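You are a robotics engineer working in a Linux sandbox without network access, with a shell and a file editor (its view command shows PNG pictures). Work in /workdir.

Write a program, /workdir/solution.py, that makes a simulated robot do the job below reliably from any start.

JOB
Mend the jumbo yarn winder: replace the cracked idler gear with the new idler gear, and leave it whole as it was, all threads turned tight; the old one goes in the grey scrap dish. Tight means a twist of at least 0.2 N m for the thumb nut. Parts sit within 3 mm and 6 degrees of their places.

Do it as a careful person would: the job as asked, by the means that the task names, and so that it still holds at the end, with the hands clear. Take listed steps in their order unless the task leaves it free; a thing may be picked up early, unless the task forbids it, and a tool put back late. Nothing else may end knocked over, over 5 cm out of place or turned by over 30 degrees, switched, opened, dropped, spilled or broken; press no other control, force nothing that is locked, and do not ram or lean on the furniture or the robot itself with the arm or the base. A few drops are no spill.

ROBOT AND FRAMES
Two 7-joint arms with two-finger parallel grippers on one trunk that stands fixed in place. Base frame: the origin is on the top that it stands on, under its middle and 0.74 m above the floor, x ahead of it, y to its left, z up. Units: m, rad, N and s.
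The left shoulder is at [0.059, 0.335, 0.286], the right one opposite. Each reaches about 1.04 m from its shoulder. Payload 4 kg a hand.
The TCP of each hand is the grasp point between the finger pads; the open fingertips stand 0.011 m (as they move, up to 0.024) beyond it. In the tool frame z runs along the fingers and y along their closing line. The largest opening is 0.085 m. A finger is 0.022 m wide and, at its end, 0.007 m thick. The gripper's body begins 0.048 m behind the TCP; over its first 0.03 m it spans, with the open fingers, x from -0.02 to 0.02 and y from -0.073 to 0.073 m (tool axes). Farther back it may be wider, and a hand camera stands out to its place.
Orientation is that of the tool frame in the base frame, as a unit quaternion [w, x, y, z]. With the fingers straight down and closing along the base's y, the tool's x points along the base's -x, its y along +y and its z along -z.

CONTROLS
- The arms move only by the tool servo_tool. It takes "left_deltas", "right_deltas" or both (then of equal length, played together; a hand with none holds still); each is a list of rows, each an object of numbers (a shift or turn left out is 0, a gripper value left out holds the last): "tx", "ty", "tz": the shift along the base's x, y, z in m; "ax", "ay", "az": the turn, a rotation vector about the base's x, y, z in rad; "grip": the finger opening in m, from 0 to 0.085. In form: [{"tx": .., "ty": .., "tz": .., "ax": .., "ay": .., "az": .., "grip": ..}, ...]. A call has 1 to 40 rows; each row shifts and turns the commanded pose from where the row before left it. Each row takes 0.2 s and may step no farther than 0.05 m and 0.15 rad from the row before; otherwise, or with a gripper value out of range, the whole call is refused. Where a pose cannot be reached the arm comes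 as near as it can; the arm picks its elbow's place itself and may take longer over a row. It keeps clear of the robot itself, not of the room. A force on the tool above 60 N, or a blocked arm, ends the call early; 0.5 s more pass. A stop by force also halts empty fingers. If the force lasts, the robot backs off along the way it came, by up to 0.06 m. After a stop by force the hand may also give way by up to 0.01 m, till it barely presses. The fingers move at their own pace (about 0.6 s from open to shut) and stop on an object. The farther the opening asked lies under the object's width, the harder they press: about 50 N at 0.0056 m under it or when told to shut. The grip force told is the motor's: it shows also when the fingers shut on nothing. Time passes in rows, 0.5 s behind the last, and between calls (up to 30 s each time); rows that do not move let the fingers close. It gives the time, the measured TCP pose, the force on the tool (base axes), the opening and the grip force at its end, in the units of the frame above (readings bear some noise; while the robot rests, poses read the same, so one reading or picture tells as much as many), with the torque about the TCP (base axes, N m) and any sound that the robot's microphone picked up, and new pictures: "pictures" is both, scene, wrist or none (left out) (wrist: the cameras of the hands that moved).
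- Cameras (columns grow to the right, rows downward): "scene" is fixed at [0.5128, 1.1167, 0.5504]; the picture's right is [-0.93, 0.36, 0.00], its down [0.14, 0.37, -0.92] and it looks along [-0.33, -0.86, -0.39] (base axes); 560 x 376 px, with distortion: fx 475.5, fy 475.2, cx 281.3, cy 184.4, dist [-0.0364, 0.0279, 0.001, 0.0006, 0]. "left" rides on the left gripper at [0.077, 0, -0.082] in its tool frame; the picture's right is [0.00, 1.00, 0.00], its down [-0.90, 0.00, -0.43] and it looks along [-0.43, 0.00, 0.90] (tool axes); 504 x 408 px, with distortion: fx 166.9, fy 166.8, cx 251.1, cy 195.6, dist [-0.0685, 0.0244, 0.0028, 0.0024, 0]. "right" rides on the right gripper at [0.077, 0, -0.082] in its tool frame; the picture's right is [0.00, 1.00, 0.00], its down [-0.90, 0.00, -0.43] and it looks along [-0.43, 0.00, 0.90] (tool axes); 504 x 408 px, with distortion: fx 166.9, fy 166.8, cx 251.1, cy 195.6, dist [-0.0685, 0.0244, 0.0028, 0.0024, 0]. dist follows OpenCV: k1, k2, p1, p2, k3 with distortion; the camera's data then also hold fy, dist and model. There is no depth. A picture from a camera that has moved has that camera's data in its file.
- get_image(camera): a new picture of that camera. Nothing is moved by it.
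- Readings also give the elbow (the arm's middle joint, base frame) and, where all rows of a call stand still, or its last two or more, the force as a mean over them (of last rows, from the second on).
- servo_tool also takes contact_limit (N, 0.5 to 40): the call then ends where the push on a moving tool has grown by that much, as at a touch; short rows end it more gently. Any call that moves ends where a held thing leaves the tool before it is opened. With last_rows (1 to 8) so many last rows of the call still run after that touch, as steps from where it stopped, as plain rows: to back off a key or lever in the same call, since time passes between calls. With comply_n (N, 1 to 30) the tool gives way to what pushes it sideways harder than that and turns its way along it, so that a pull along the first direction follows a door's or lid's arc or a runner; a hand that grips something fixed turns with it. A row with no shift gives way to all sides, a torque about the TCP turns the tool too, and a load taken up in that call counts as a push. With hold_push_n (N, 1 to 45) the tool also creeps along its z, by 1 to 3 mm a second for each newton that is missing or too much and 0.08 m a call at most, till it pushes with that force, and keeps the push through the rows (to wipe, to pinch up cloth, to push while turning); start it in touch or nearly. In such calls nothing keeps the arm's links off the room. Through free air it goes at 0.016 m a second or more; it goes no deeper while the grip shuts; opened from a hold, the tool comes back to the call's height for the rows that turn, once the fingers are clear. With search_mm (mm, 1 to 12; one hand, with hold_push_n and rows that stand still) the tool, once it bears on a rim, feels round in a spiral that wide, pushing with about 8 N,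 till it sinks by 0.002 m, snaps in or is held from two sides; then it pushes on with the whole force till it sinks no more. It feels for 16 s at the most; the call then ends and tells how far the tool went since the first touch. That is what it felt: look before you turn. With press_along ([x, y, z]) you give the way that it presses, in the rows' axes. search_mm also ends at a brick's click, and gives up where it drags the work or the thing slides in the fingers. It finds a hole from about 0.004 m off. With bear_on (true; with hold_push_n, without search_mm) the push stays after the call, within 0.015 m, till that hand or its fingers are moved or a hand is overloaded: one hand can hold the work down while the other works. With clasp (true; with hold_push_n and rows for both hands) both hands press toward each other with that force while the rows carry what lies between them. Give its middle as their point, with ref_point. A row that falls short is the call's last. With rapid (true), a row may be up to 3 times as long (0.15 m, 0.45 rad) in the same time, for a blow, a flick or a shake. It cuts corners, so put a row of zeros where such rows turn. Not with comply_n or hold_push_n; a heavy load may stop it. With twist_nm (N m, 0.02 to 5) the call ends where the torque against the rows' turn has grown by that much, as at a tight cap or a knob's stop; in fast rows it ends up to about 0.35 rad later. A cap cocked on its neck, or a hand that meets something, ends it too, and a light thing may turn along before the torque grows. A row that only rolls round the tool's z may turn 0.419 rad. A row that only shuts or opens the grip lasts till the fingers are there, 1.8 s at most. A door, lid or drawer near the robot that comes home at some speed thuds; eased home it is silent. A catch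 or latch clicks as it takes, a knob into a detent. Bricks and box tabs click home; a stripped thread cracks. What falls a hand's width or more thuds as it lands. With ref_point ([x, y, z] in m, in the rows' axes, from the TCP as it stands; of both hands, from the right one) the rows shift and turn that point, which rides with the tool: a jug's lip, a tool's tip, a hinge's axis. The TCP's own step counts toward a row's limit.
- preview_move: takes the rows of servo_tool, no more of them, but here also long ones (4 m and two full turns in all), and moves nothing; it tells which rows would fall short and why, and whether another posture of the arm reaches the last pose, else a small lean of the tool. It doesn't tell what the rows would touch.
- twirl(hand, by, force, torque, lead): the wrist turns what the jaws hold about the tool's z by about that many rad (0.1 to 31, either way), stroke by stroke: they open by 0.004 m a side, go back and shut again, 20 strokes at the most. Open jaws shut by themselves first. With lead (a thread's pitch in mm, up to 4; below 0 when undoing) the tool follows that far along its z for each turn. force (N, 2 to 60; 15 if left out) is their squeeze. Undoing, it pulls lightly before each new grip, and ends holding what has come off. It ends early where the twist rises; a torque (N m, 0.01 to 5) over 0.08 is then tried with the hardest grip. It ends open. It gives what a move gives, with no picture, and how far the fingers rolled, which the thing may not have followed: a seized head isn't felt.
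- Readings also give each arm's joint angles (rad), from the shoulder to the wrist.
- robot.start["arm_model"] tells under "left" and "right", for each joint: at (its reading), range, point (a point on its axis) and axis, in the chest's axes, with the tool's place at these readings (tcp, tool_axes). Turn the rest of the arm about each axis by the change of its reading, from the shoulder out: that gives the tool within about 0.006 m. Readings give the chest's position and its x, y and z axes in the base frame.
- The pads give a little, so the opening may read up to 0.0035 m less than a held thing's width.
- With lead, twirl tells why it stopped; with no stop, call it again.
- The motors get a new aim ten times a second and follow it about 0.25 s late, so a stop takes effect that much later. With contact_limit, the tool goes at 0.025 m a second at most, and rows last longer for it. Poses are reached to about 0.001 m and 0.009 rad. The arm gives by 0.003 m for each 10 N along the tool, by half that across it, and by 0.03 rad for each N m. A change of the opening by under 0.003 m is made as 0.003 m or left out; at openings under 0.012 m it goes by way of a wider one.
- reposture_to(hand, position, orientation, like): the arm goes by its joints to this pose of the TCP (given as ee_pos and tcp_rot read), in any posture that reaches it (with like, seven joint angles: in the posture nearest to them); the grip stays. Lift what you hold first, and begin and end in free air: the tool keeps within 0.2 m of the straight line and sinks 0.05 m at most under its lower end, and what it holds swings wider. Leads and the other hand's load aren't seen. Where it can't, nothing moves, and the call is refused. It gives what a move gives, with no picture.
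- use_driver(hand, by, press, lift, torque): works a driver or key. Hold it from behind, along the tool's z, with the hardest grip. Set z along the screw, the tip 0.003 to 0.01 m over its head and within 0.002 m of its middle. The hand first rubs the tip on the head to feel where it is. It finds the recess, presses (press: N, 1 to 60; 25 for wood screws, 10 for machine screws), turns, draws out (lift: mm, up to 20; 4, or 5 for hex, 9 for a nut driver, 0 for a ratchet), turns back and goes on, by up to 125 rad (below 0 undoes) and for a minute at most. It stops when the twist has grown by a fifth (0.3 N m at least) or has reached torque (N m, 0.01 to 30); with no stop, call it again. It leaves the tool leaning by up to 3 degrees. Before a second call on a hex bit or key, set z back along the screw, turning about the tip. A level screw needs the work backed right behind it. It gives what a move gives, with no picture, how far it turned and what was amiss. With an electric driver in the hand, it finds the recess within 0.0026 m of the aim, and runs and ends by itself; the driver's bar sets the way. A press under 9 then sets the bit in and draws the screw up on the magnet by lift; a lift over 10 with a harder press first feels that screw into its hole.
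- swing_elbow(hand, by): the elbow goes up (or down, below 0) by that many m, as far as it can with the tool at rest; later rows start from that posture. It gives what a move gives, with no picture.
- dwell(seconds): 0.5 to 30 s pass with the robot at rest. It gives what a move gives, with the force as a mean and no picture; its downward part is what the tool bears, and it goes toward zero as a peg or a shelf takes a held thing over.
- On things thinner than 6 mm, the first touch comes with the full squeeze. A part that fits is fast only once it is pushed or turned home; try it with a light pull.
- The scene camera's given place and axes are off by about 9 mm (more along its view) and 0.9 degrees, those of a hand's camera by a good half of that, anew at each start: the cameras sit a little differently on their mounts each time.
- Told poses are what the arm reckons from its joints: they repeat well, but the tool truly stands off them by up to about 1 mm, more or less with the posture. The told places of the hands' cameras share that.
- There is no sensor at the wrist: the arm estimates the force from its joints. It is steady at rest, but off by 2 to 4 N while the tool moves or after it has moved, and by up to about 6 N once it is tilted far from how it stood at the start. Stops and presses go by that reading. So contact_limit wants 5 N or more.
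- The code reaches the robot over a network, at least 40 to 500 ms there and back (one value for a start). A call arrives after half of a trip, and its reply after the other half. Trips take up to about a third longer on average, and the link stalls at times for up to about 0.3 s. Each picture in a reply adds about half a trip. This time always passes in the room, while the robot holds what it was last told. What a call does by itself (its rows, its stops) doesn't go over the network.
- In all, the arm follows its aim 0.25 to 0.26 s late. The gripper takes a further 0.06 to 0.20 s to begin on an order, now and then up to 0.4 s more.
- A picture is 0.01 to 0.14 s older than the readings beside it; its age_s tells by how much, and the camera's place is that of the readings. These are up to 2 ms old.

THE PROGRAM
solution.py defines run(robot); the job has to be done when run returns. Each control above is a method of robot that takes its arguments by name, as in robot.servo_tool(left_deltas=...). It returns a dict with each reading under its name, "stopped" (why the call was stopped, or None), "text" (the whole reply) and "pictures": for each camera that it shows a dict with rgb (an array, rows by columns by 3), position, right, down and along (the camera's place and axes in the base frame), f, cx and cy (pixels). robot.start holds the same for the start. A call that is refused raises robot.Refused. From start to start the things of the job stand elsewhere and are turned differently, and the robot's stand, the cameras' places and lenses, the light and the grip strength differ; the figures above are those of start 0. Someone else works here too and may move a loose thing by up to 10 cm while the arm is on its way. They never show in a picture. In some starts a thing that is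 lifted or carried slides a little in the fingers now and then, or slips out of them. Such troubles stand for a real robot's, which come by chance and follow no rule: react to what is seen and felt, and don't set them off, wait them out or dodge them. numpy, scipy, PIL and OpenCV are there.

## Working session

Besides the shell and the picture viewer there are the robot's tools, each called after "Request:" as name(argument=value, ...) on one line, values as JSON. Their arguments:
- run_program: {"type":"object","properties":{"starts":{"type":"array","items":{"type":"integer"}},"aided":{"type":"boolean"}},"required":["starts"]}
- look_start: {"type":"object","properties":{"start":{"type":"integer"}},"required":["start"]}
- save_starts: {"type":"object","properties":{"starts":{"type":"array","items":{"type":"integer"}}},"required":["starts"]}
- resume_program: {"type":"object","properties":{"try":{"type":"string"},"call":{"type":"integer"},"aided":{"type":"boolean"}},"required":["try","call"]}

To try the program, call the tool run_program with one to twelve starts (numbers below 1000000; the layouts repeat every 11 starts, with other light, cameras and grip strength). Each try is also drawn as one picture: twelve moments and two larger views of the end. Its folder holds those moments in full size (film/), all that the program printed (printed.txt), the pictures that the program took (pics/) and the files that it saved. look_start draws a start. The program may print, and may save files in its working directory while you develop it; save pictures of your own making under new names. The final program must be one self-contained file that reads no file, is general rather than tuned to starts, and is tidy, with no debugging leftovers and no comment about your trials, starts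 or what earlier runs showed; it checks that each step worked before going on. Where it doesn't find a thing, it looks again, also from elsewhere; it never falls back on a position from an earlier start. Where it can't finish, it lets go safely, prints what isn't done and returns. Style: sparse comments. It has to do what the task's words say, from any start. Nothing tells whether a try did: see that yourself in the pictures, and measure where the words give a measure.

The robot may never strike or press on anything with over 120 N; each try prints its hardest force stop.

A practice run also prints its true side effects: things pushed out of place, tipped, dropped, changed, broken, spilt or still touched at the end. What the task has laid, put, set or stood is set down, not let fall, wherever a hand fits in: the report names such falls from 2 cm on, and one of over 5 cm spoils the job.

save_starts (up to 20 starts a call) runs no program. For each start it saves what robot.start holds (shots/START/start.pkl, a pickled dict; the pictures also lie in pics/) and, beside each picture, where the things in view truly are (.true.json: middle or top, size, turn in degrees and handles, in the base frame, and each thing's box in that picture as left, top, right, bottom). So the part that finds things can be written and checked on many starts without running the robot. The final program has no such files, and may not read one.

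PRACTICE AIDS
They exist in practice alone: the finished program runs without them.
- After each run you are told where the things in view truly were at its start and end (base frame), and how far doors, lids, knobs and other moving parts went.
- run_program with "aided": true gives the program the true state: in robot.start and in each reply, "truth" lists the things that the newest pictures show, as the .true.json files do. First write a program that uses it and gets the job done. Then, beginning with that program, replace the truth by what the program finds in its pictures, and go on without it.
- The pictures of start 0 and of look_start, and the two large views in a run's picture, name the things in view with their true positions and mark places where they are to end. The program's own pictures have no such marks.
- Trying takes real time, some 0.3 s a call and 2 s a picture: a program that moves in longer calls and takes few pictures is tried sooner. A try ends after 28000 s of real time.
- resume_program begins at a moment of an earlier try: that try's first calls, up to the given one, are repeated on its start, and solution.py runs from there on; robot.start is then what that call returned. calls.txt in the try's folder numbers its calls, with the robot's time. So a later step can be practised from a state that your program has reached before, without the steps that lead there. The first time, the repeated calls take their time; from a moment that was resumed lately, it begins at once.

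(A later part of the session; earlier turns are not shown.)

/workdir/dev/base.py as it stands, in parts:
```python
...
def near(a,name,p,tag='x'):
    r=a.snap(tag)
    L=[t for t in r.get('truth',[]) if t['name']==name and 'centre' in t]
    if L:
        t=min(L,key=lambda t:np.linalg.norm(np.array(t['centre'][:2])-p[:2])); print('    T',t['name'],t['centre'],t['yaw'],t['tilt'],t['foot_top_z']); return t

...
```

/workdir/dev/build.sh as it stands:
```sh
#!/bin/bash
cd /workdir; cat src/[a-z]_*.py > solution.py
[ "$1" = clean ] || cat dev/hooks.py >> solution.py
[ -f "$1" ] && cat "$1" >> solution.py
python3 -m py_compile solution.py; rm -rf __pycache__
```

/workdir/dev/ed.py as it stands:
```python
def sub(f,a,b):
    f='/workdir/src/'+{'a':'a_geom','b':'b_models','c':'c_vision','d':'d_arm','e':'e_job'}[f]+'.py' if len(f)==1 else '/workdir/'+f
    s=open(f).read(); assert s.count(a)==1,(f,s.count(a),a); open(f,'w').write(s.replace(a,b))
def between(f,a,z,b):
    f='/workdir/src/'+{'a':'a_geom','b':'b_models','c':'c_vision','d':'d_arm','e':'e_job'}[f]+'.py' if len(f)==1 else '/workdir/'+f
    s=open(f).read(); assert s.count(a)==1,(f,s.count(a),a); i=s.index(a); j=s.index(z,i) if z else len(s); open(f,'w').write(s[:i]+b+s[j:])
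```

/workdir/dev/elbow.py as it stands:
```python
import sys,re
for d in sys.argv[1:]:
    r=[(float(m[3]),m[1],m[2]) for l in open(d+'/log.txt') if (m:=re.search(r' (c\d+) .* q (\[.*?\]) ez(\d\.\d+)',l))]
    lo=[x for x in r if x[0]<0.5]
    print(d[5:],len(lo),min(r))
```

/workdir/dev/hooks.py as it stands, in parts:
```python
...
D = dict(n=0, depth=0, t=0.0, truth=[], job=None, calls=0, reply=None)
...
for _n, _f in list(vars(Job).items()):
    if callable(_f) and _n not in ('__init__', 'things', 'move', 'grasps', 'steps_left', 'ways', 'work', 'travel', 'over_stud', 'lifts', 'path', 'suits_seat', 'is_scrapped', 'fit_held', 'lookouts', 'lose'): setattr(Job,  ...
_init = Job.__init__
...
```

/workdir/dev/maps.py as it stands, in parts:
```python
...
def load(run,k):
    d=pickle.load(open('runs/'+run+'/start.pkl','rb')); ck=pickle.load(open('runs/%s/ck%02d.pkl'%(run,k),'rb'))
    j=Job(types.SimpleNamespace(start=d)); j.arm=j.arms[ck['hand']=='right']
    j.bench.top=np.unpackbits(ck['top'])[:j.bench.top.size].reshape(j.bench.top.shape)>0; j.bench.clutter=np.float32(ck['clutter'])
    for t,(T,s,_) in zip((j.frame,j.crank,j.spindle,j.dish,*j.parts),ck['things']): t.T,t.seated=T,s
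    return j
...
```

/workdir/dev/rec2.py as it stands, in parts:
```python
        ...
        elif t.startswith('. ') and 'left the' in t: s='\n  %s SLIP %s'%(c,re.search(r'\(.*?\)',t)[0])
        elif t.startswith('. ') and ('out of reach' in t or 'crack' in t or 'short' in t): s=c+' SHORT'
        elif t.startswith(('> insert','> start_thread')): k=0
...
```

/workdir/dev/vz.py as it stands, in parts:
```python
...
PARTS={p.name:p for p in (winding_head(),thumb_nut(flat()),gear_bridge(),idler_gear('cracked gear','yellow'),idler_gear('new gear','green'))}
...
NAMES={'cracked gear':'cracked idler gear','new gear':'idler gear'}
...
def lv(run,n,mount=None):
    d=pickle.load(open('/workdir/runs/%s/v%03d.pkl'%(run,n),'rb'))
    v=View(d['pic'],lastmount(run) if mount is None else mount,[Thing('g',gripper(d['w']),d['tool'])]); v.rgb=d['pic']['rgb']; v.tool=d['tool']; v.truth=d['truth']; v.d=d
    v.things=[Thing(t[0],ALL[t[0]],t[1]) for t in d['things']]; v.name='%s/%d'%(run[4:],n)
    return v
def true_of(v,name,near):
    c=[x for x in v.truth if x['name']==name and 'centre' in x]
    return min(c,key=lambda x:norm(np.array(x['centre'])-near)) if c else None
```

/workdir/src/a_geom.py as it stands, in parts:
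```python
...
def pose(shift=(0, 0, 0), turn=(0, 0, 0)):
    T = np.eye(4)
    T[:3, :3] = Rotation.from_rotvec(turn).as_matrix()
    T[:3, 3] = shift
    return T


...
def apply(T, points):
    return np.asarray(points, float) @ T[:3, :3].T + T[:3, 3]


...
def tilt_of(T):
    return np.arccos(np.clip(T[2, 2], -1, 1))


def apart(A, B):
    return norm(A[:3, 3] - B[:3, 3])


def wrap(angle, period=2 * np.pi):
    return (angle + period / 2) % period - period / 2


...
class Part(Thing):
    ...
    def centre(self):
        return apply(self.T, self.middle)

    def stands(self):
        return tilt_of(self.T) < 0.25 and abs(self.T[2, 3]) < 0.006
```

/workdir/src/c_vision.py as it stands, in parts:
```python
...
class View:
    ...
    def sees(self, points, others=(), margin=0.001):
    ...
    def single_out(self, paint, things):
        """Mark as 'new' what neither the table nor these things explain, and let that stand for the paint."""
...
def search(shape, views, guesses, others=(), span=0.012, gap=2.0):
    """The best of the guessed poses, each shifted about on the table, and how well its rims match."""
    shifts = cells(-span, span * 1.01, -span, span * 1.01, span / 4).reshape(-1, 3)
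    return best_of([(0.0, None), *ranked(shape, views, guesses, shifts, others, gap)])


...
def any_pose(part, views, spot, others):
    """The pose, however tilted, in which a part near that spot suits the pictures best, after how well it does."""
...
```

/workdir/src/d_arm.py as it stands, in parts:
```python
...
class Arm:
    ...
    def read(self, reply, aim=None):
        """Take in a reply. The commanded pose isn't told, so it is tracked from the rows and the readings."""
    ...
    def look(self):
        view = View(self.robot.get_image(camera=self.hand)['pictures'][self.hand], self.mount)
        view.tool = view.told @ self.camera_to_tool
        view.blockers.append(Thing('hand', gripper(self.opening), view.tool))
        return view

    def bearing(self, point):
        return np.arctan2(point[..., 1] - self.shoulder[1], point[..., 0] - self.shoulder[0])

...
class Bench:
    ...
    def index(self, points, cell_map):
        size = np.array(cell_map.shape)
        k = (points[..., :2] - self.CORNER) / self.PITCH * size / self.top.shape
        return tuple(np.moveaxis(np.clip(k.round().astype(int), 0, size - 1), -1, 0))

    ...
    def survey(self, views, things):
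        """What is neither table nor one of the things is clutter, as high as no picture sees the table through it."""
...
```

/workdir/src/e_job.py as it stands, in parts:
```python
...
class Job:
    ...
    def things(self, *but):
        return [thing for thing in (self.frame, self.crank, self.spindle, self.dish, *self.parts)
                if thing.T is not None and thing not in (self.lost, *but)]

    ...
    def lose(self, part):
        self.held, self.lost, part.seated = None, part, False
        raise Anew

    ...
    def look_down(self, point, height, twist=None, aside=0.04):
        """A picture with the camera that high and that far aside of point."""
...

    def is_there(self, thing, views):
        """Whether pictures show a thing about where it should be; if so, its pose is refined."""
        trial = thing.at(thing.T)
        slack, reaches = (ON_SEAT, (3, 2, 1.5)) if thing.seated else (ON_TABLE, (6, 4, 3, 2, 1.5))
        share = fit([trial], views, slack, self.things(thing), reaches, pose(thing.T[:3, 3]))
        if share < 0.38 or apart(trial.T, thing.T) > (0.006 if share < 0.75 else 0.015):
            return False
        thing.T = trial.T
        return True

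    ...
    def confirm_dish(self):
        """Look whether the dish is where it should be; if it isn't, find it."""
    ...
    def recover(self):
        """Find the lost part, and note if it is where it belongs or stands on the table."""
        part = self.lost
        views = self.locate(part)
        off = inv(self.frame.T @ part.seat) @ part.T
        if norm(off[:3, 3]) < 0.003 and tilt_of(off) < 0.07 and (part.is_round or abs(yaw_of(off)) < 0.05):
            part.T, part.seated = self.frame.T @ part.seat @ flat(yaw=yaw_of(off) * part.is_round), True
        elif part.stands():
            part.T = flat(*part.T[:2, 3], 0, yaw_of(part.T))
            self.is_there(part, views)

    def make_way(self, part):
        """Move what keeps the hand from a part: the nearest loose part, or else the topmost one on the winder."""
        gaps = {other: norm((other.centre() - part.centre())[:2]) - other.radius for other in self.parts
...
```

```bash
cd /workdir && cat > /tmp/e.py <<'E'
from ed import *
sub('e',"""    def is_there(self, thing, views):
""","""    def look_over(self, point):
        \"\"\"See a spot from over the tall clutter beside it, to learn how near that really comes.\"\"\"
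        offsets = (self.bench.grid - point)[self.bench.clutter > 0.1, :2]
        if len(near := offsets[norm(offsets, axis=1) < 0.14]):
            twist = wrap(np.arctan2(*near.mean(0)[::-1]) - self.arm.bearing(point))
            self.bench.survey([self.look_down(point, HIGH, np.clip(twist, -2.4, 2.4), 0.22)], self.things())

    def is_there(self, thing, views):
""")
sub('e',"""            self.is_there(part, views)

""","""            self.is_there(part, views)
        self.look_over(part.centre())

""")
E
dev/py /tmp/e.py; cat > dev/resume.py <<'E'
# usage: resume.py RUN K [extra.py]  -> builds solution.py that goes on from checkpoint K of that run
import sys,pickle,zlib,base64,os,numpy as np
run,k=sys.argv[1],int(sys.argv[2])
os.system('dev/build.sh '+' '.join(sys.argv[3:]))
d=pickle.load(open('runs/%s/start.pkl'%run,'rb')); ck=pickle.load(open('runs/%s/ck%02d.pkl'%(run,k),'rb'))
d={a:b for a,b in d.items() if a!='truth'}
for p in d['pictures'].values(): p['rgb']=p['rgb']*0+100
blob=base64.b64encode(zlib.compress(pickle.dumps((d,ck)))).decode()
open('solution.py','a').write('''
import base64,zlib
START,CK=pickle.loads(zlib.decompress(base64.b64decode(%r)))
_init2=Job.__init__
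def init2(j,robot):
    now=robot.start; robot.start=START; _init2(j,robot); ck=CK; b=j.bench
    for a in j.arms: a.read(now)
    j.arm=j.arms[ck['hand']=='right']; j.arm.mount[:]=ck['mount']
    b.top=np.unpackbits(ck['top'])[:b.top.size].reshape(b.top.shape)>0; b.clutter=np.float32(ck['clutter'])
    b.see_through[:]=np.frombuffer(zlib.decompress(ck['see']),np.uint8).reshape(b.see_through.shape)
    for t,(T,s,_) in zip((j.frame,j.crank,j.spindle,j.dish,*j.parts),ck['things']): t.T,t.seated=T,s
    j.scrapped=ck['scrapped']; j.tight={n for n,t in zip(j.nuts,ck['tight']) if t}; j.surveyed,j.measured=ck['flags']
    j.lost=None if ck['lost'] is None else j.parts[ck['lost']]; assert not ck['held']
    D['calls']=ck['calls']; D['step']=ck['step']
Job.__init__=init2
_run2=run
def run(robot):
    _run2(robot); pickle.dump(START,open('start.pkl','wb'))
'''%blob)
print('resume',run,'call',ck['calls'])
E
dev/py dev/resume.py 029_start117 9
cat > dev/anytest.py <<'E'
# re-run any_pose on the close views of recorded searches
from vz import *
import re
from multiprocessing import Pool
def things_of(v):
    out=[]
    for t in v.things:
        if t.name in PARTS: t=PARTS[t.name].at(t.T)
        out.append(t)
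    return out
def one(a):
    run,name,n0,spot,old=a; V=[lv(run,n) for n in range(n0,n0+4)]; part=PARTS[name]; others=things_of(V[0])
    for v in V: v.single_out(part.paint,others)
    t=time.time(); sc,T=any_pose(part,V,spot,others); m=apply(T,(part.shape.corners.max(0)+part.shape.corners.min(0))/2); x=true_of(V[0],NAMES.get(name,name),m) or dict(centre=np.zeros(3),tilt=-1)
    return '%s %-12s v%-3d old %s new %.2f t%-3.0f true t%-3d d%.0f %.0fs'%(run[:12],name,n0,old,sc,np.degrees(tilt_of(T)),x['tilt'],1e3*norm(m-x['centre']),time.time()-t)
if __name__=='__main__':
    jobs=[]
    for d in sys.argv[1:]:
        ls=[l for l in open(d+'/log.txt') if '# any_pose' in l]
        ms=[re.search(r'any_pose (.*?) \[v(\d+),.*?\] \[(.*?)\] (\S+) .*? tilt (\d+)',l) for l in ls]
        for m in ms:
            if sum(x[2]==m[2] for x in ms)==1 and float(m[4])>0.5: jobs.append((d[5:],m[1],int(m[2]),np.array(m[3].split(),float),'%s t%-3s'%(m[4],m[5])))
    cv2.setNumThreads(1)
    with Pool(os.cpu_count()) as p: print('\n'.join(p.map(one,jobs,1)))
E
nproc; time dev/py dev/anytest.py runs/029* runs/028*
```

```text
resume 029_start117 call 196
2
029_start112 gear bridge  v26  old 0.88 t21  new 0.88 t21  true t20  d1 9s
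029_start112 winding head v62  old 0.90 t11  new 1.08 t0   true t0   d2 4s
029_start113 winding head v12  old 0.96 t100 new 0.96 t100 true t99  d1 4s
029_start113 winding head v23  old 0.93 t100 new 0.94 t101 true t99  d1 5s
029_start113 winding head v35  old 0.99 t1   new 1.09 t0   true t0   d2 5s
029_start113 new gear     v66  old 1.01 t21  new 1.01 t21  true t21  d1 4s
029_start113 thumb nut    v90  old 1.01 t174 new 1.10 t180 true t-1  d393 3s
029_start113 thumb nut    v101 old 1.09 t20  new 1.11 t0   true t0   d0 3s
029_start114 gear bridge  v26  old 0.66 t25  new 0.66 t25  true t24  d1 11s
029_start114 gear bridge  v30  old 0.66 t25  new 0.66 t25  true t24  d0 12s
029_start115 gear bridge  v26  old 0.69 t23  new 0.69 t23  true t23  d1 11s
029_start115 gear bridge  v30  old 0.68 t23  new 0.68 t23  true t23  d1 12s
029_start115 gear bridge  v38  old 0.70 t23  new 0.70 t23  true t23  d1 11s
029_start115 new gear     v59  old 1.03 t0   new 1.09 t0   true t0   d2 4s
029_start115 thumb nut    v89  old 0.98 t5   new 1.09 t0   true t0   d1 2s
029_start116 thumb nut    v22  old 0.96 t172 new 0.01 t180 true t-1  d761 2s
029_start116 thumb nut    v33  old 0.95 t90  new 0.98 t90  true t-1  d807 2s
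029_start116 thumb nut    v44  old 1.06 t1   new 1.10 t0   true t-1  d832 2s
029_start116 cracked gear v58  old 0.99 t22  new 0.98 t22  true t-1  d517 3s
029_start116 cracked gear v69  old 0.94 t0   new 1.00 t0   true t-1  d822 4s
029_start116 new gear     v86  old 1.10 t18  new 1.10 t18  true t-1  d565 3s
029_start116 new gear     v97  old 1.05 t1   new 1.14 t0   true t-1  d828 4s
029_start116 thumb nut    v115 old 0.89 t174 new 0.04 t180 true t-1  d832 2s
029_start116 thumb nut    v127 old 0.97 t89  new 1.00 t90  true t-1  d804 2s
029_start116 thumb nut    v138 old 1.02 t10  new 1.08 t0   true t-1  d801 2s
029_start116 thumb nut    v150 old 0.83 t36  new 1.15 t180 true t-1  d638 2s
029_start116 thumb nut    v167 old 1.11 t171 new 1.18 t180 true t-1  d585 2s
029_start116 thumb nut    v179 old 1.12 t176 new 1.17 t180 true t180 d1 2s
029_start116 thumb nut    v190 old 0.98 t3   new 1.10 t0   true t0   d1 2s
029_start117 gear bridge  v26  old 0.73 t16  new 0.73 t16  true t16  d1 9s
029_start117 gear bridge  v30  old 0.74 t16  new 0.74 t16  true t16  d1 9s
029_start117 cracked gear v44  old 0.92 t125 new 0.91 t125 true t123 d1 3s
029_start117 thumb nut    v54  old 1.01 t7   new 1.03 t0   true t0   d1 2s
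029_start118 thumb nut    v19  old 0.76 t149 new 0.83 t0   true t6   d1 2s
029_start118 thumb nut    v30  old 0.92 t2   new 1.03 t0   true t0   d1 2s
029_start118 cracked gear v47  old 0.83 t0   new 0.91 t0   true t0   d3 4s
029_start118 new gear     v64  old 0.91 t1   new 0.98 t0   true t0   d2 4s
029_start119 thumb nut    v22  old 0.83 t46  new 0.83 t46  true t45  d1 3s
029_start119 thumb nut    v33  old 0.90 t5   new 1.01 t0   true t0   d1 3s
029_start119 gear bridge  v43  old 0.76 t17  new 0.77 t17  true t16  d1 12s
029_start119 thumb nut    v75  old 0.90 t3   new 0.98 t0   true t0   d1 3s
029_start120 winding head v24  old 0.91 t100 new 0.91 t100 true t99  d1 6s
029_start120 winding head v48  old 0.80 t23  new 1.03 t0   true t0   d1 5s
029_start120 winding head v60  old 0.94 t99  new 0.94 t99  true t99  d1 5s
029_start120 winding head v69  old 0.97 t103 new 0.97 t103 true t101 d1 6s
029_start122 winding head v12  old 0.91 t45  new 0.93 t45  true t44  d1 6s
029_start122 cracked gear v40  old 0.70 t137 new 0.71 t137 true t136 d2 4s
028_start104 gear bridge  v41  old 0.91 t0   new 1.01 t0   true t0   d1 10s
028_start105 new gear     v37  old 1.11 t137 new 1.11 t137 true t137 d1 3s
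028_start105 new gear     v48  old 1.05 t90  new 1.05 t90  true t90  d1 3s
028_start105 new gear     v59  old 0.98 t0   new 1.07 t0   true t0   d2 4s
028_start109 thumb nut    v19  old 0.88 t7   new 0.93 t0   true t0   d1 2s
real	2m17.029s
user	4m31.168s
sys	0m0.484s
```

Request:
resume_program(try="029_start117", call=196, aided=true)

```text
start 117: the program ran to its end; ended at 1539 s after 447 calls; force stops 0; side effects: none; picture: runs/031_start117/film.png
truly, at the start (base frame, m): crank wheel middle [0.47, 0.1, 0.054], turned 90.0 degrees; spindle gear middle [0.47, 0.233, 0.05], turned 108.0 degrees; idler gear middle [0.493, -0.068, 0.014], turned 147.0 degrees; gear bridge middle [0.47, 0.211, 0.055], turned 90.0 degrees; winding head middle [0.47, 0.234, 0.125], turned 108.0 degrees; axle cap middle [0.47, 0.1, 0.051], turned 90.0 degrees; thumb nut middle [0.52, 0.187, 0.068], turned 90.0 degrees; thumb nut middle [0.42, 0.187, 0.068], turned 90.0 degrees; cracked idler gear middle [0.468, 0.187, 0.035], turned 90.0 degrees; grey scrap dish top [0.47, -0.19, 0.003], turned 90.0 degrees; winder leaflet middle [0.187, 0.025, 0.133], turned 98.0 degrees; grey scrap dish middle [0.47, -0.19, 0.011], turned 90.0 degrees
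truly, at the end (base frame, m): crank wheel middle [0.47, 0.1, 0.054], turned 90.0 degrees; idler gear middle [0.47, 0.187, 0.035], turned 92.0 degrees; gear bridge middle [0.47, 0.211, 0.055], turned 90.0 degrees; winding head middle [0.47, 0.234, 0.125], turned 108.0 degrees; axle cap middle [0.47, 0.1, 0.051], turned 90.0 degrees; thumb nut middle [0.52, 0.187, 0.068], turned 176.0 degrees; thumb nut middle [0.42, 0.187, 0.068], turned -147.0 degrees; cracked idler gear middle [0.472, -0.189, 0.018], turned -65.0 degrees; grey scrap dish top [0.47, -0.19, 0.003], turned 90.0 degrees; grey scrap dish middle [0.47, -0.19, 0.011], turned 90.0 degrees; winder leaflet middle [0.187, 0.025, 0.133], turned 98.0 degrees; folded orange t-shirt middle [0.454, -0.493, 0.052], turned 90.0 degrees; folded orange t-shirt middle [0.452, -0.5, 0.031], turned 91.0 degrees; folded orange t-shirt middle [0.464, -0.494, 0.01], turned 89.0 degrees
t 1537.9 looks 92
```

```bash
cd /workdir && dev/py dev/rec2.py runs/031_start117; grep -c swing runs/031_start117/log.txt; grep -B1 "\. swing" runs/031_start117/log.txt | cut -c1-230 | head -20; dev/py dev/elbow.py runs/031*; sed -n '/> tighten/,/attempt fit_head/p' runs/031_start117/log.txt | grep "\. " | grep -o "g[0-9]* F.*Tz [-0-9.]*" | awk '{printf "%s:%s ",$1,$NF}'
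```

```text
== 031_start117 found 0.96 [0.3108 0.1338 0.0209] t124 err[-0.2 0. -0.6] true-t123 | plan L24 P128 W58 >90 | c238!! park Anew() | found 1.00 [ 0.3692 -0.0891 0.022 ] t133 err[ 1.5 -0. 1.6] true-t131 | plan L20 P113 W58 >90 | c275 SHORT | c281!! park Anew() | found 1.01 [ 0.4112 -0.0226 0.0196] t180 err[1.4 1.4 0.7] true-t180 | plan L40 P140 W58 >90 | c312 SHORT | c320 SHORT | c326!! park Anew() | found 0.89 [ 0.4075 -0.0754 0.0236] t90 err[ 0.1 -0.7 -0.6] true-t90 | plan L45 P45 W58 >12 | c354 SHORT | c356 SHORT | c364 SHORT | c366 SHORT | c371!! park Anew() | c389 SHORT | found 0.99 [ 0.3346 -0.2213 0.0105] t0 err[-1.2 -0.2 1.4] true-t0 | c411 SHORT | retry | retry
9
 698.4 c274         . servo 14  (377.5 -75.8 56.3 y63.2 t23.1) w58.3 g38 F [-0.6, -1.7, 0.4] Tz 0.02 q [1.39, 0.99, 0.6, 1.33, -0.16, 1.15, -1.99] ez0.52 
 699.7 c275         . swing 0 {'by': 0.25} (377.5 -75.8 56.1 y63.3 t23.1) w58.3 g38 F [-0.9, -2.3, 0.5] Tz -0.04 q [1.29, 0.95, 0.39, 1.33, 0.02, 1.14, -2.13] ez0.53 left hand out of reach, approached as far as the arm can: row 1
--
 787.3 c311         . servo 6  (409.6 -26.6 93.6 y-114.2 t40.2) w71.2 g0 F [-2.5, -1.0, 2.4] Tz -0.13 q [1.12, 0.98, 0.02, 1.23, 0.52, 1.43, 0.68] ez0.52 
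 788.3 c312         . swing 0 {'by': 0.25} (409.4 -26.6 94.0 y-114.3 t39.9) w71.2 g0 F [-2.5, -0.8, 2.4] Tz -0.15 q [1.12, 0.98, 0.02, 1.24, 0.52, 1.43, 0.68] ez0.52 left hand out of reach, approached as far as the arm can: row 1
--
 802.4 c319         . servo 25  (414.7 -67.9 87.7 y-117.8 t50.3) w58.0 g38 F [1.5, 1.3, -2.0] Tz -0.24 q [-0.17, 1.19, -1.0, 1.66, 0.04, 0.63, 1.64] ez0.45 
 805.4 c320         . swing 0 {'by': 0.25} (414.3 -68.1 87.3 y-117.8 t50.3) w58.0 g38 F [1.5, 1.4, -1.4] Tz -0.13 q [0.25, 0.91, -0.21, 1.68, -0.96, 0.92, 2.42] ez0.55 left hand out of reach, approached as far as the arm can: row 
--
 888.4 c353         . servo 14  (402.8 -82.3 95.3 y62.3 t45.2) w71.2 g0 F [-3.0, -1.9, 2.0] Tz -0.2 q [1.56, 1.29, 1.06, 0.99, -0.28, 1.55, -1.9] ez0.40 
 890.6 c354         . swing 0 {'by': 0.25} (403.4 -81.8 95.6 y62.3 t45.2) w71.2 g0 F [-1.6, -1.5, 2.3] Tz -0.09 q [1.35, 1.14, 0.4, 0.98, 0.27, 1.54, -2.24] ez0.46 left hand out of reach, approached as far as the arm can: row 1
 891.7 c355         . servo 2  (403.9 -82.6 94.3 y62.3 t45.2) w71.2 g0 F [-2.2, -1.7, 2.2] Tz -0.14 q [1.35, 1.14, 0.4, 0.97, 0.26, 1.54, -2.24] ez0.46 
 893.0 c356         . swing 0 {'by': 0.25} (403.9 -82.8 94.5 y62.3 t45.2) w71.2 g0 F [-2.3, -0.9, 2.0] Tz -0.19 q [1.28, 1.12, 0.22, 0.97, 0.41, 1.57, -2.33] ez0.47 left hand out of reach, approached as far as the arm can: row 1
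--
 904.7 c363         . servo 14  (398.5 -194.3 67.3 y28.4 t4.1) w58.3 g38 F [0.4, 0.4, 0.0] Tz 0.07 q [0.84, 1.0, -0.28, 1.07, 0.18, 1.1, -1.57] ez0.52 
 906.0 c364         . swing 0 {'by': 0.25} (398.4 -194.3 67.1 y28.4 t4.1) w58.3 g38 F [0.8, 0.1, 0.3] Tz 0.05 q [0.91, 0.98, -0.13, 1.08, 0.04, 1.09, -1.49] ez0.52 left hand out of reach, approached as far as the arm can: row 1
 908.5 c365         . servo 9  (343.3 -219.2 44.1 y5.8 t33.1) w58.3 g37 F [1.3, -0.3, -1.8] Tz -0.05 q [0.76, 1.3, -0.39, 0.65, -0.12, 1.53, -1.01] ez0.40 
 909.8 c366         . swing 0 {'by': 0.25} (343.8 -219.4 44.2 y5.8 t33.1) w58.3 g38 F [1.0, -0.6, -1.9] Tz -0.09 q [0.81, 1.28, -0.2, 0.65, -0.29, 1.54, -0.94] ez0.41 left hand out of reach, approached as far as the arm can: row 1
--
 965.0 c388             . servo 3  (324.3 -252.8 111.4 y-109.2 t0.2) w85.1 g0 F [-1.3, -1.1, 2.0] Tz -0.04 q [1.01, 0.99, -0.34, 0.94, 0.3, 1.25, 0.6] ez0.52 
031_start117 27 (0.4, 'c353', '[1.56, 1.29, 1.06, 0.99, -0.28, 1.55, -1.9]')
g0:-0.06 g0:-0.06 g0:-0.05 g0:0.0 g0:-0.01 g0:0.08 g38:-0.08 g38:0.29 g38:0.26 g38:0.23 g37:0.39 g38:0.5 g38:0.29 g0:-0.01 g0:0.03 g0:-0.03 g0:0.05 g0:-0.03 g0:-0.04 g0:0.07 g0:-0.04 g0:0.01 g0:-0.02 g0:0.06 g0:0.09 g0:-0.04 g0:-0.1 g0:-0.08 g37:-0.1 g37:0.3 g38:0.38 g38:0.31 g38:0.23 g38:0.25 g38:0.29 g0:-0.03 g0:0.04 g0:-0.04 g0:0.04 g0:-0.03 g0:-0.01 g0:0.03 g0:-0.02 
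```

```bash
cd /workdir && sed -i "s/elif t.startswith('. ') and ('out of reach'/elif t.startswith('. ') and 'swing' not in t and ('out of reach'/" dev/rec2.py && cat > dev/moved.py <<'E'
from vz import *
import re
for d in sys.argv[1:]:
    last={}; log=open(d+'/log.txt').read().split('\n'); ctx={}; cur=''
    for l in log:
        if '> attempt' in l: cur=l.split('> attempt')[1].strip()
        if (m:=re.search(r' look (\d+) ',l)): ctx[int(m[1])]=cur
    for f in sorted(glob.glob(d+'/v*.pkl')):
        v=pickle.load(open(f,'rb')); n=int(f[-7:-4]); known=[t[0] for t in v['things']]
        for name,own in (('winding head',)*2,('idler gear','new gear'),('gear bridge',)*2,('grey scrap dish','scrap dish')):
            c=[x for x in v['truth'] or [] if x['name']==name and 'centre' in x]
            if not c: continue
            p=np.array(c[0]['centre'])
            if name in last and v['held']!=own and last[name][2]!=own and own in known and 0.03<norm(p-last[name][0]) and abs(p[2]-last[name][0][2])<0.004 and own not in ctx.get(last[name][1],'') :
                print(d[5:],own,'moved %.0f'%(1e3*norm(p-last[name][0])),last[name][0][:2],p[:2],'between v%d (%s) and v%d (%s)'%(last[name][1],ctx.get(last[name][1]),n,ctx.get(n)),'tool',v['tool'][:3,3].round(2))
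            last[name]=(p,n,v['held'])
E
dev/py dev/moved.py runs/02[5789]* | cut -c1-230
```

```text
027_start21 winding head moved 70 [0.322 0.222] [0.252 0.227] between v23 () and v24 () tool [0.35 0.19 0.12]
027_start27 winding head moved 71 [0.498 0.409] [0.548 0.46 ] between v63 () and v64 () tool [0.49 0.42 0.15]
029_start112 winding head moved 57 [0.073 0.583] [0.019 0.564] between v19 (put_aside thumb nut) and v20 (put_aside gear bridge) tool [0.22 0.57 0.14]
029_start116 winding head moved 249 [0.072 0.581] [0.247 0.758] between v17 (put_aside thumb nut) and v159 (put_aside thumb nut) tool [0.09 0.64 0.03]
029_start118 new gear moved 82 [0.166 0.276] [0.239 0.314] between v58 (fit_gear) and v59 (fit_gear) tool [0.17 0.27 0.11]
029_start120 winding head moved 95 [0.353 0.112] [0.314 0.199] between v63 (recover) and v64 (put_aside winding head) tool [0.36 0.09 0.11]
```

```bash
cd /workdir && sed -n '/ look 18 /,/ look 20 /p' runs/029_start112/log.txt | grep -E "\. |look|OFF" | cut -c1-200; sed -n '/ look 63 /,/ look 64 /p' runs/029_start120/log.txt | grep -E "\. |look|OFF" | cut -c1-200
```

```text
 319.6 c131         look 18 (89.5 689.3 47.8 y-138.1 t0.3)
 319.6 c131       < sight v18 hold [-1.2  0.  28.3][ 0. -0.  0.]
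 320.6 c132         . servo 1  (89.6 689.6 48.4 y-138.2 t0.3) w26.7 g40 F [1.5, -0.1, -1.0] Tz 0.01 q [-1.14, 0.59, 0.47, 2.15, -0.53, 0.51, -1.85] ez0.63 
 323.9 c133           . servo 15 {'contact_limit': 6} (90.1 689.1 27.4 y-138.2 t0.3) w26.7 g39 F [1.3, -0.9, 1.3] Tz 0.15 q [-1.18, 0.64, 0.42, 2.16, -0.58, 0.45, -1.81] ez0.62 stopped in row 13 (left
 324.8 c134           . servo 1  (90.1 689.1 27.4 y-138.2 t0.3) w38.7 g0 F [1.2, -0.7, 0.9] Tz 0.15 q [-1.18, 0.64, 0.42, 2.16, -0.58, 0.45, -1.81] ez0.62 
 326.8 c135           . servo 7  (89.5 689.0 93.3 y-138.2 t0.3) w38.7 g0 F [2.0, -0.2, -3.5] Tz -0.09 q [-1.06, 0.5, 0.58, 2.11, -0.44, 0.65, -1.93] ez0.65 
 326.8 c136         look 19 (89.5 688.7 92.8 y-138.2 t0.3)
 326.8 c136           fit thumb nut [v19] (90.9 690.0 0.0 y107.4 t0.0) -> (90.0 688.5 -0.0 y107.8 t0.0) share 0.69 TRUE d=[ 0.  -1.5 -0. ] y-120 t0 
 335.6 c137         . servo 40  (195.0 590.7 131.7 y-29.2 t0.4) w44.1 g0 F [0.4, 1.3, -0.7] Tz 0.04 q [-1.24, 0.26, -0.18, 2.25, 0.08, 0.64, 1.52] ez0.69 
 338.3 c138         . servo 11  (219.6 568.1 140.1 y-90.0 t0.4) w44.1 g0 F [0.3, -0.3, -1.5] Tz -0.18 q [-1.39, 0.26, -0.48, 2.25, 0.18, 0.67, 2.35] ez0.69 
 338.3 c139         look 20 (219.6 567.5 139.9 y-90.0 t0.3)
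 423.8 c152           look 63 (345.0 163.5 250.0 y99.1 t0.1)
 423.8 c152         < look_down v63 
 423.8 c152       < look_round [v60,v61,v62,v63] 
 439.8 c153         . servo 33  (362.1 91.4 105.4 y-73.6 t40.1) w46.5 g0 F [1.3, 0.4, -0.2] Tz 0.36 q [0.73, 0.91, -0.26, 1.41, 0.4, 1.55, 0.16] ez0.55 
 439.8 c154         look 64 (361.8 91.4 105.4 y-73.6 t40.1)
```

```bash
cd /workdir && cat > /tmp/e.py <<'E'
from ed import *
between('e',"    def is_there(self, thing, views):","    def confirm_dish(self):",'''    def seen_at(self, thing, views):
        """The pose in which pictures show a thing, if that is about where it should be."""
        trial = thing.at(thing.T)
        slack, reaches = (ON_SEAT, (3, 2, 1.5)) if thing.seated else (ON_TABLE, (6, 4, 3, 2, 1.5))
        share = fit([trial], views, slack, self.things(thing), reaches, pose(thing.T[:3, 3]))
        return trial.T if share > 0.38 and apart(trial.T, thing.T) < (0.006 if share < 0.75 else 0.015) else None

    def is_there(self, thing, views):
        if (T := self.seen_at(thing, views)) is not None:
            thing.T = T
        return T is not None

    def keep_track(self, view, but):
        """Note where the larger loose things are now, if a picture shows that they have been moved."""
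        for thing in self.things(but, self.old, *self.nuts):
            if thing is self.dish or thing in self.parts and thing.stands():
                shown = view.sees(apply(thing.T, thing.shape.corners), self.things(thing)).mean() > 0.7
                if shown and self.seen_at(thing, [view]) is None:
                    self.spot(thing, [view], thing.T[:3, 3], 0.12)

    def confirm(self, part):
        """Look whether a loose part is where it should be."""
        view = self.arm.look()
        if not self.is_there(part, [view]) and not part.seated:
            self.lose(part)
        self.keep_track(view, part)

''')
E
dev/py /tmp/e.py; cat > dev/track.py <<'E'
from maps import *
import re
from multiprocessing import Pool
def one(d):
    run=d[5:]; j=load(run,1); ls=open(d+'/log.txt').read().split('\n'); out=[]; n_seen=0; ths=[j.frame,j.crank,j.spindle,j.dish,*j.parts]
    for i,l in enumerate(ls):
        if (m:=re.search(r'> confirm (.*\S)',l)):
            n=int(re.search(r'look (\d+)',ls[i+1])[1]); v=lv(run,n)
            if len(v.d['things'])<len(ths): continue
            for t,(name,T,s) in zip(ths,v.d['things']): t.T,t.seated=T,s
            before=[t.T for t in ths]; part=next(p for p in j.parts if p.name==m[1]); calls=[]
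            j.spot=lambda t,*a:(calls.append((t,Job.spot(j,t,*a))))
            t0=time.time(); j.keep_track(v,part)
            for t,ok in calls:
                T0=before[ths.index(t)]; m_=apply(t.T,(t.shape.corners.max(0)+t.shape.corners.min(0))/2); x=true_of(v,{'scrap dish':'grey scrap dish',**NAMES}.get(t.name,t.name),m_)
                out.append('v%d %s %s moved %.0f err %s dist %.2f'%(n,t.name,ok,1e3*apart(T0,t.T),x and round(1e3*norm(m_-x['centre'])),apart(t.T,v.told)))
    return run+': '+' | '.join(out)
cv2.setNumThreads(1)
with Pool(2) as p: print('\n'.join(p.map(one,sys.argv[1:],1)))
E
time dev/py dev/track.py runs/028* runs/029_start11[258]
```

```text
028_start100: 
028_start101: 
028_start102: 
028_start103: 
028_start104: 
028_start105: 
028_start106: 
028_start107: 
028_start108: 
028_start109: 
028_start110: 
028_start111: 
029_start112: v20 winding head True moved 56 err 1 dist 0.31 | v34 winding head True moved 55 err 1 dist 0.31 | v52 winding head False moved 0 err 56 dist 0.20
029_start115: 
029_start118: 
real	0m14.985s
user	0m26.212s
sys	0m2.546s
```

```bash
cd /workdir && dev/build.sh && sed -i "s/'suits_seat', 'is_scrapped'/'suits_seat', 'seen_at', 'is_scrapped'/" dev/hooks.py && dev/build.sh
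```

```text
(no output)
```

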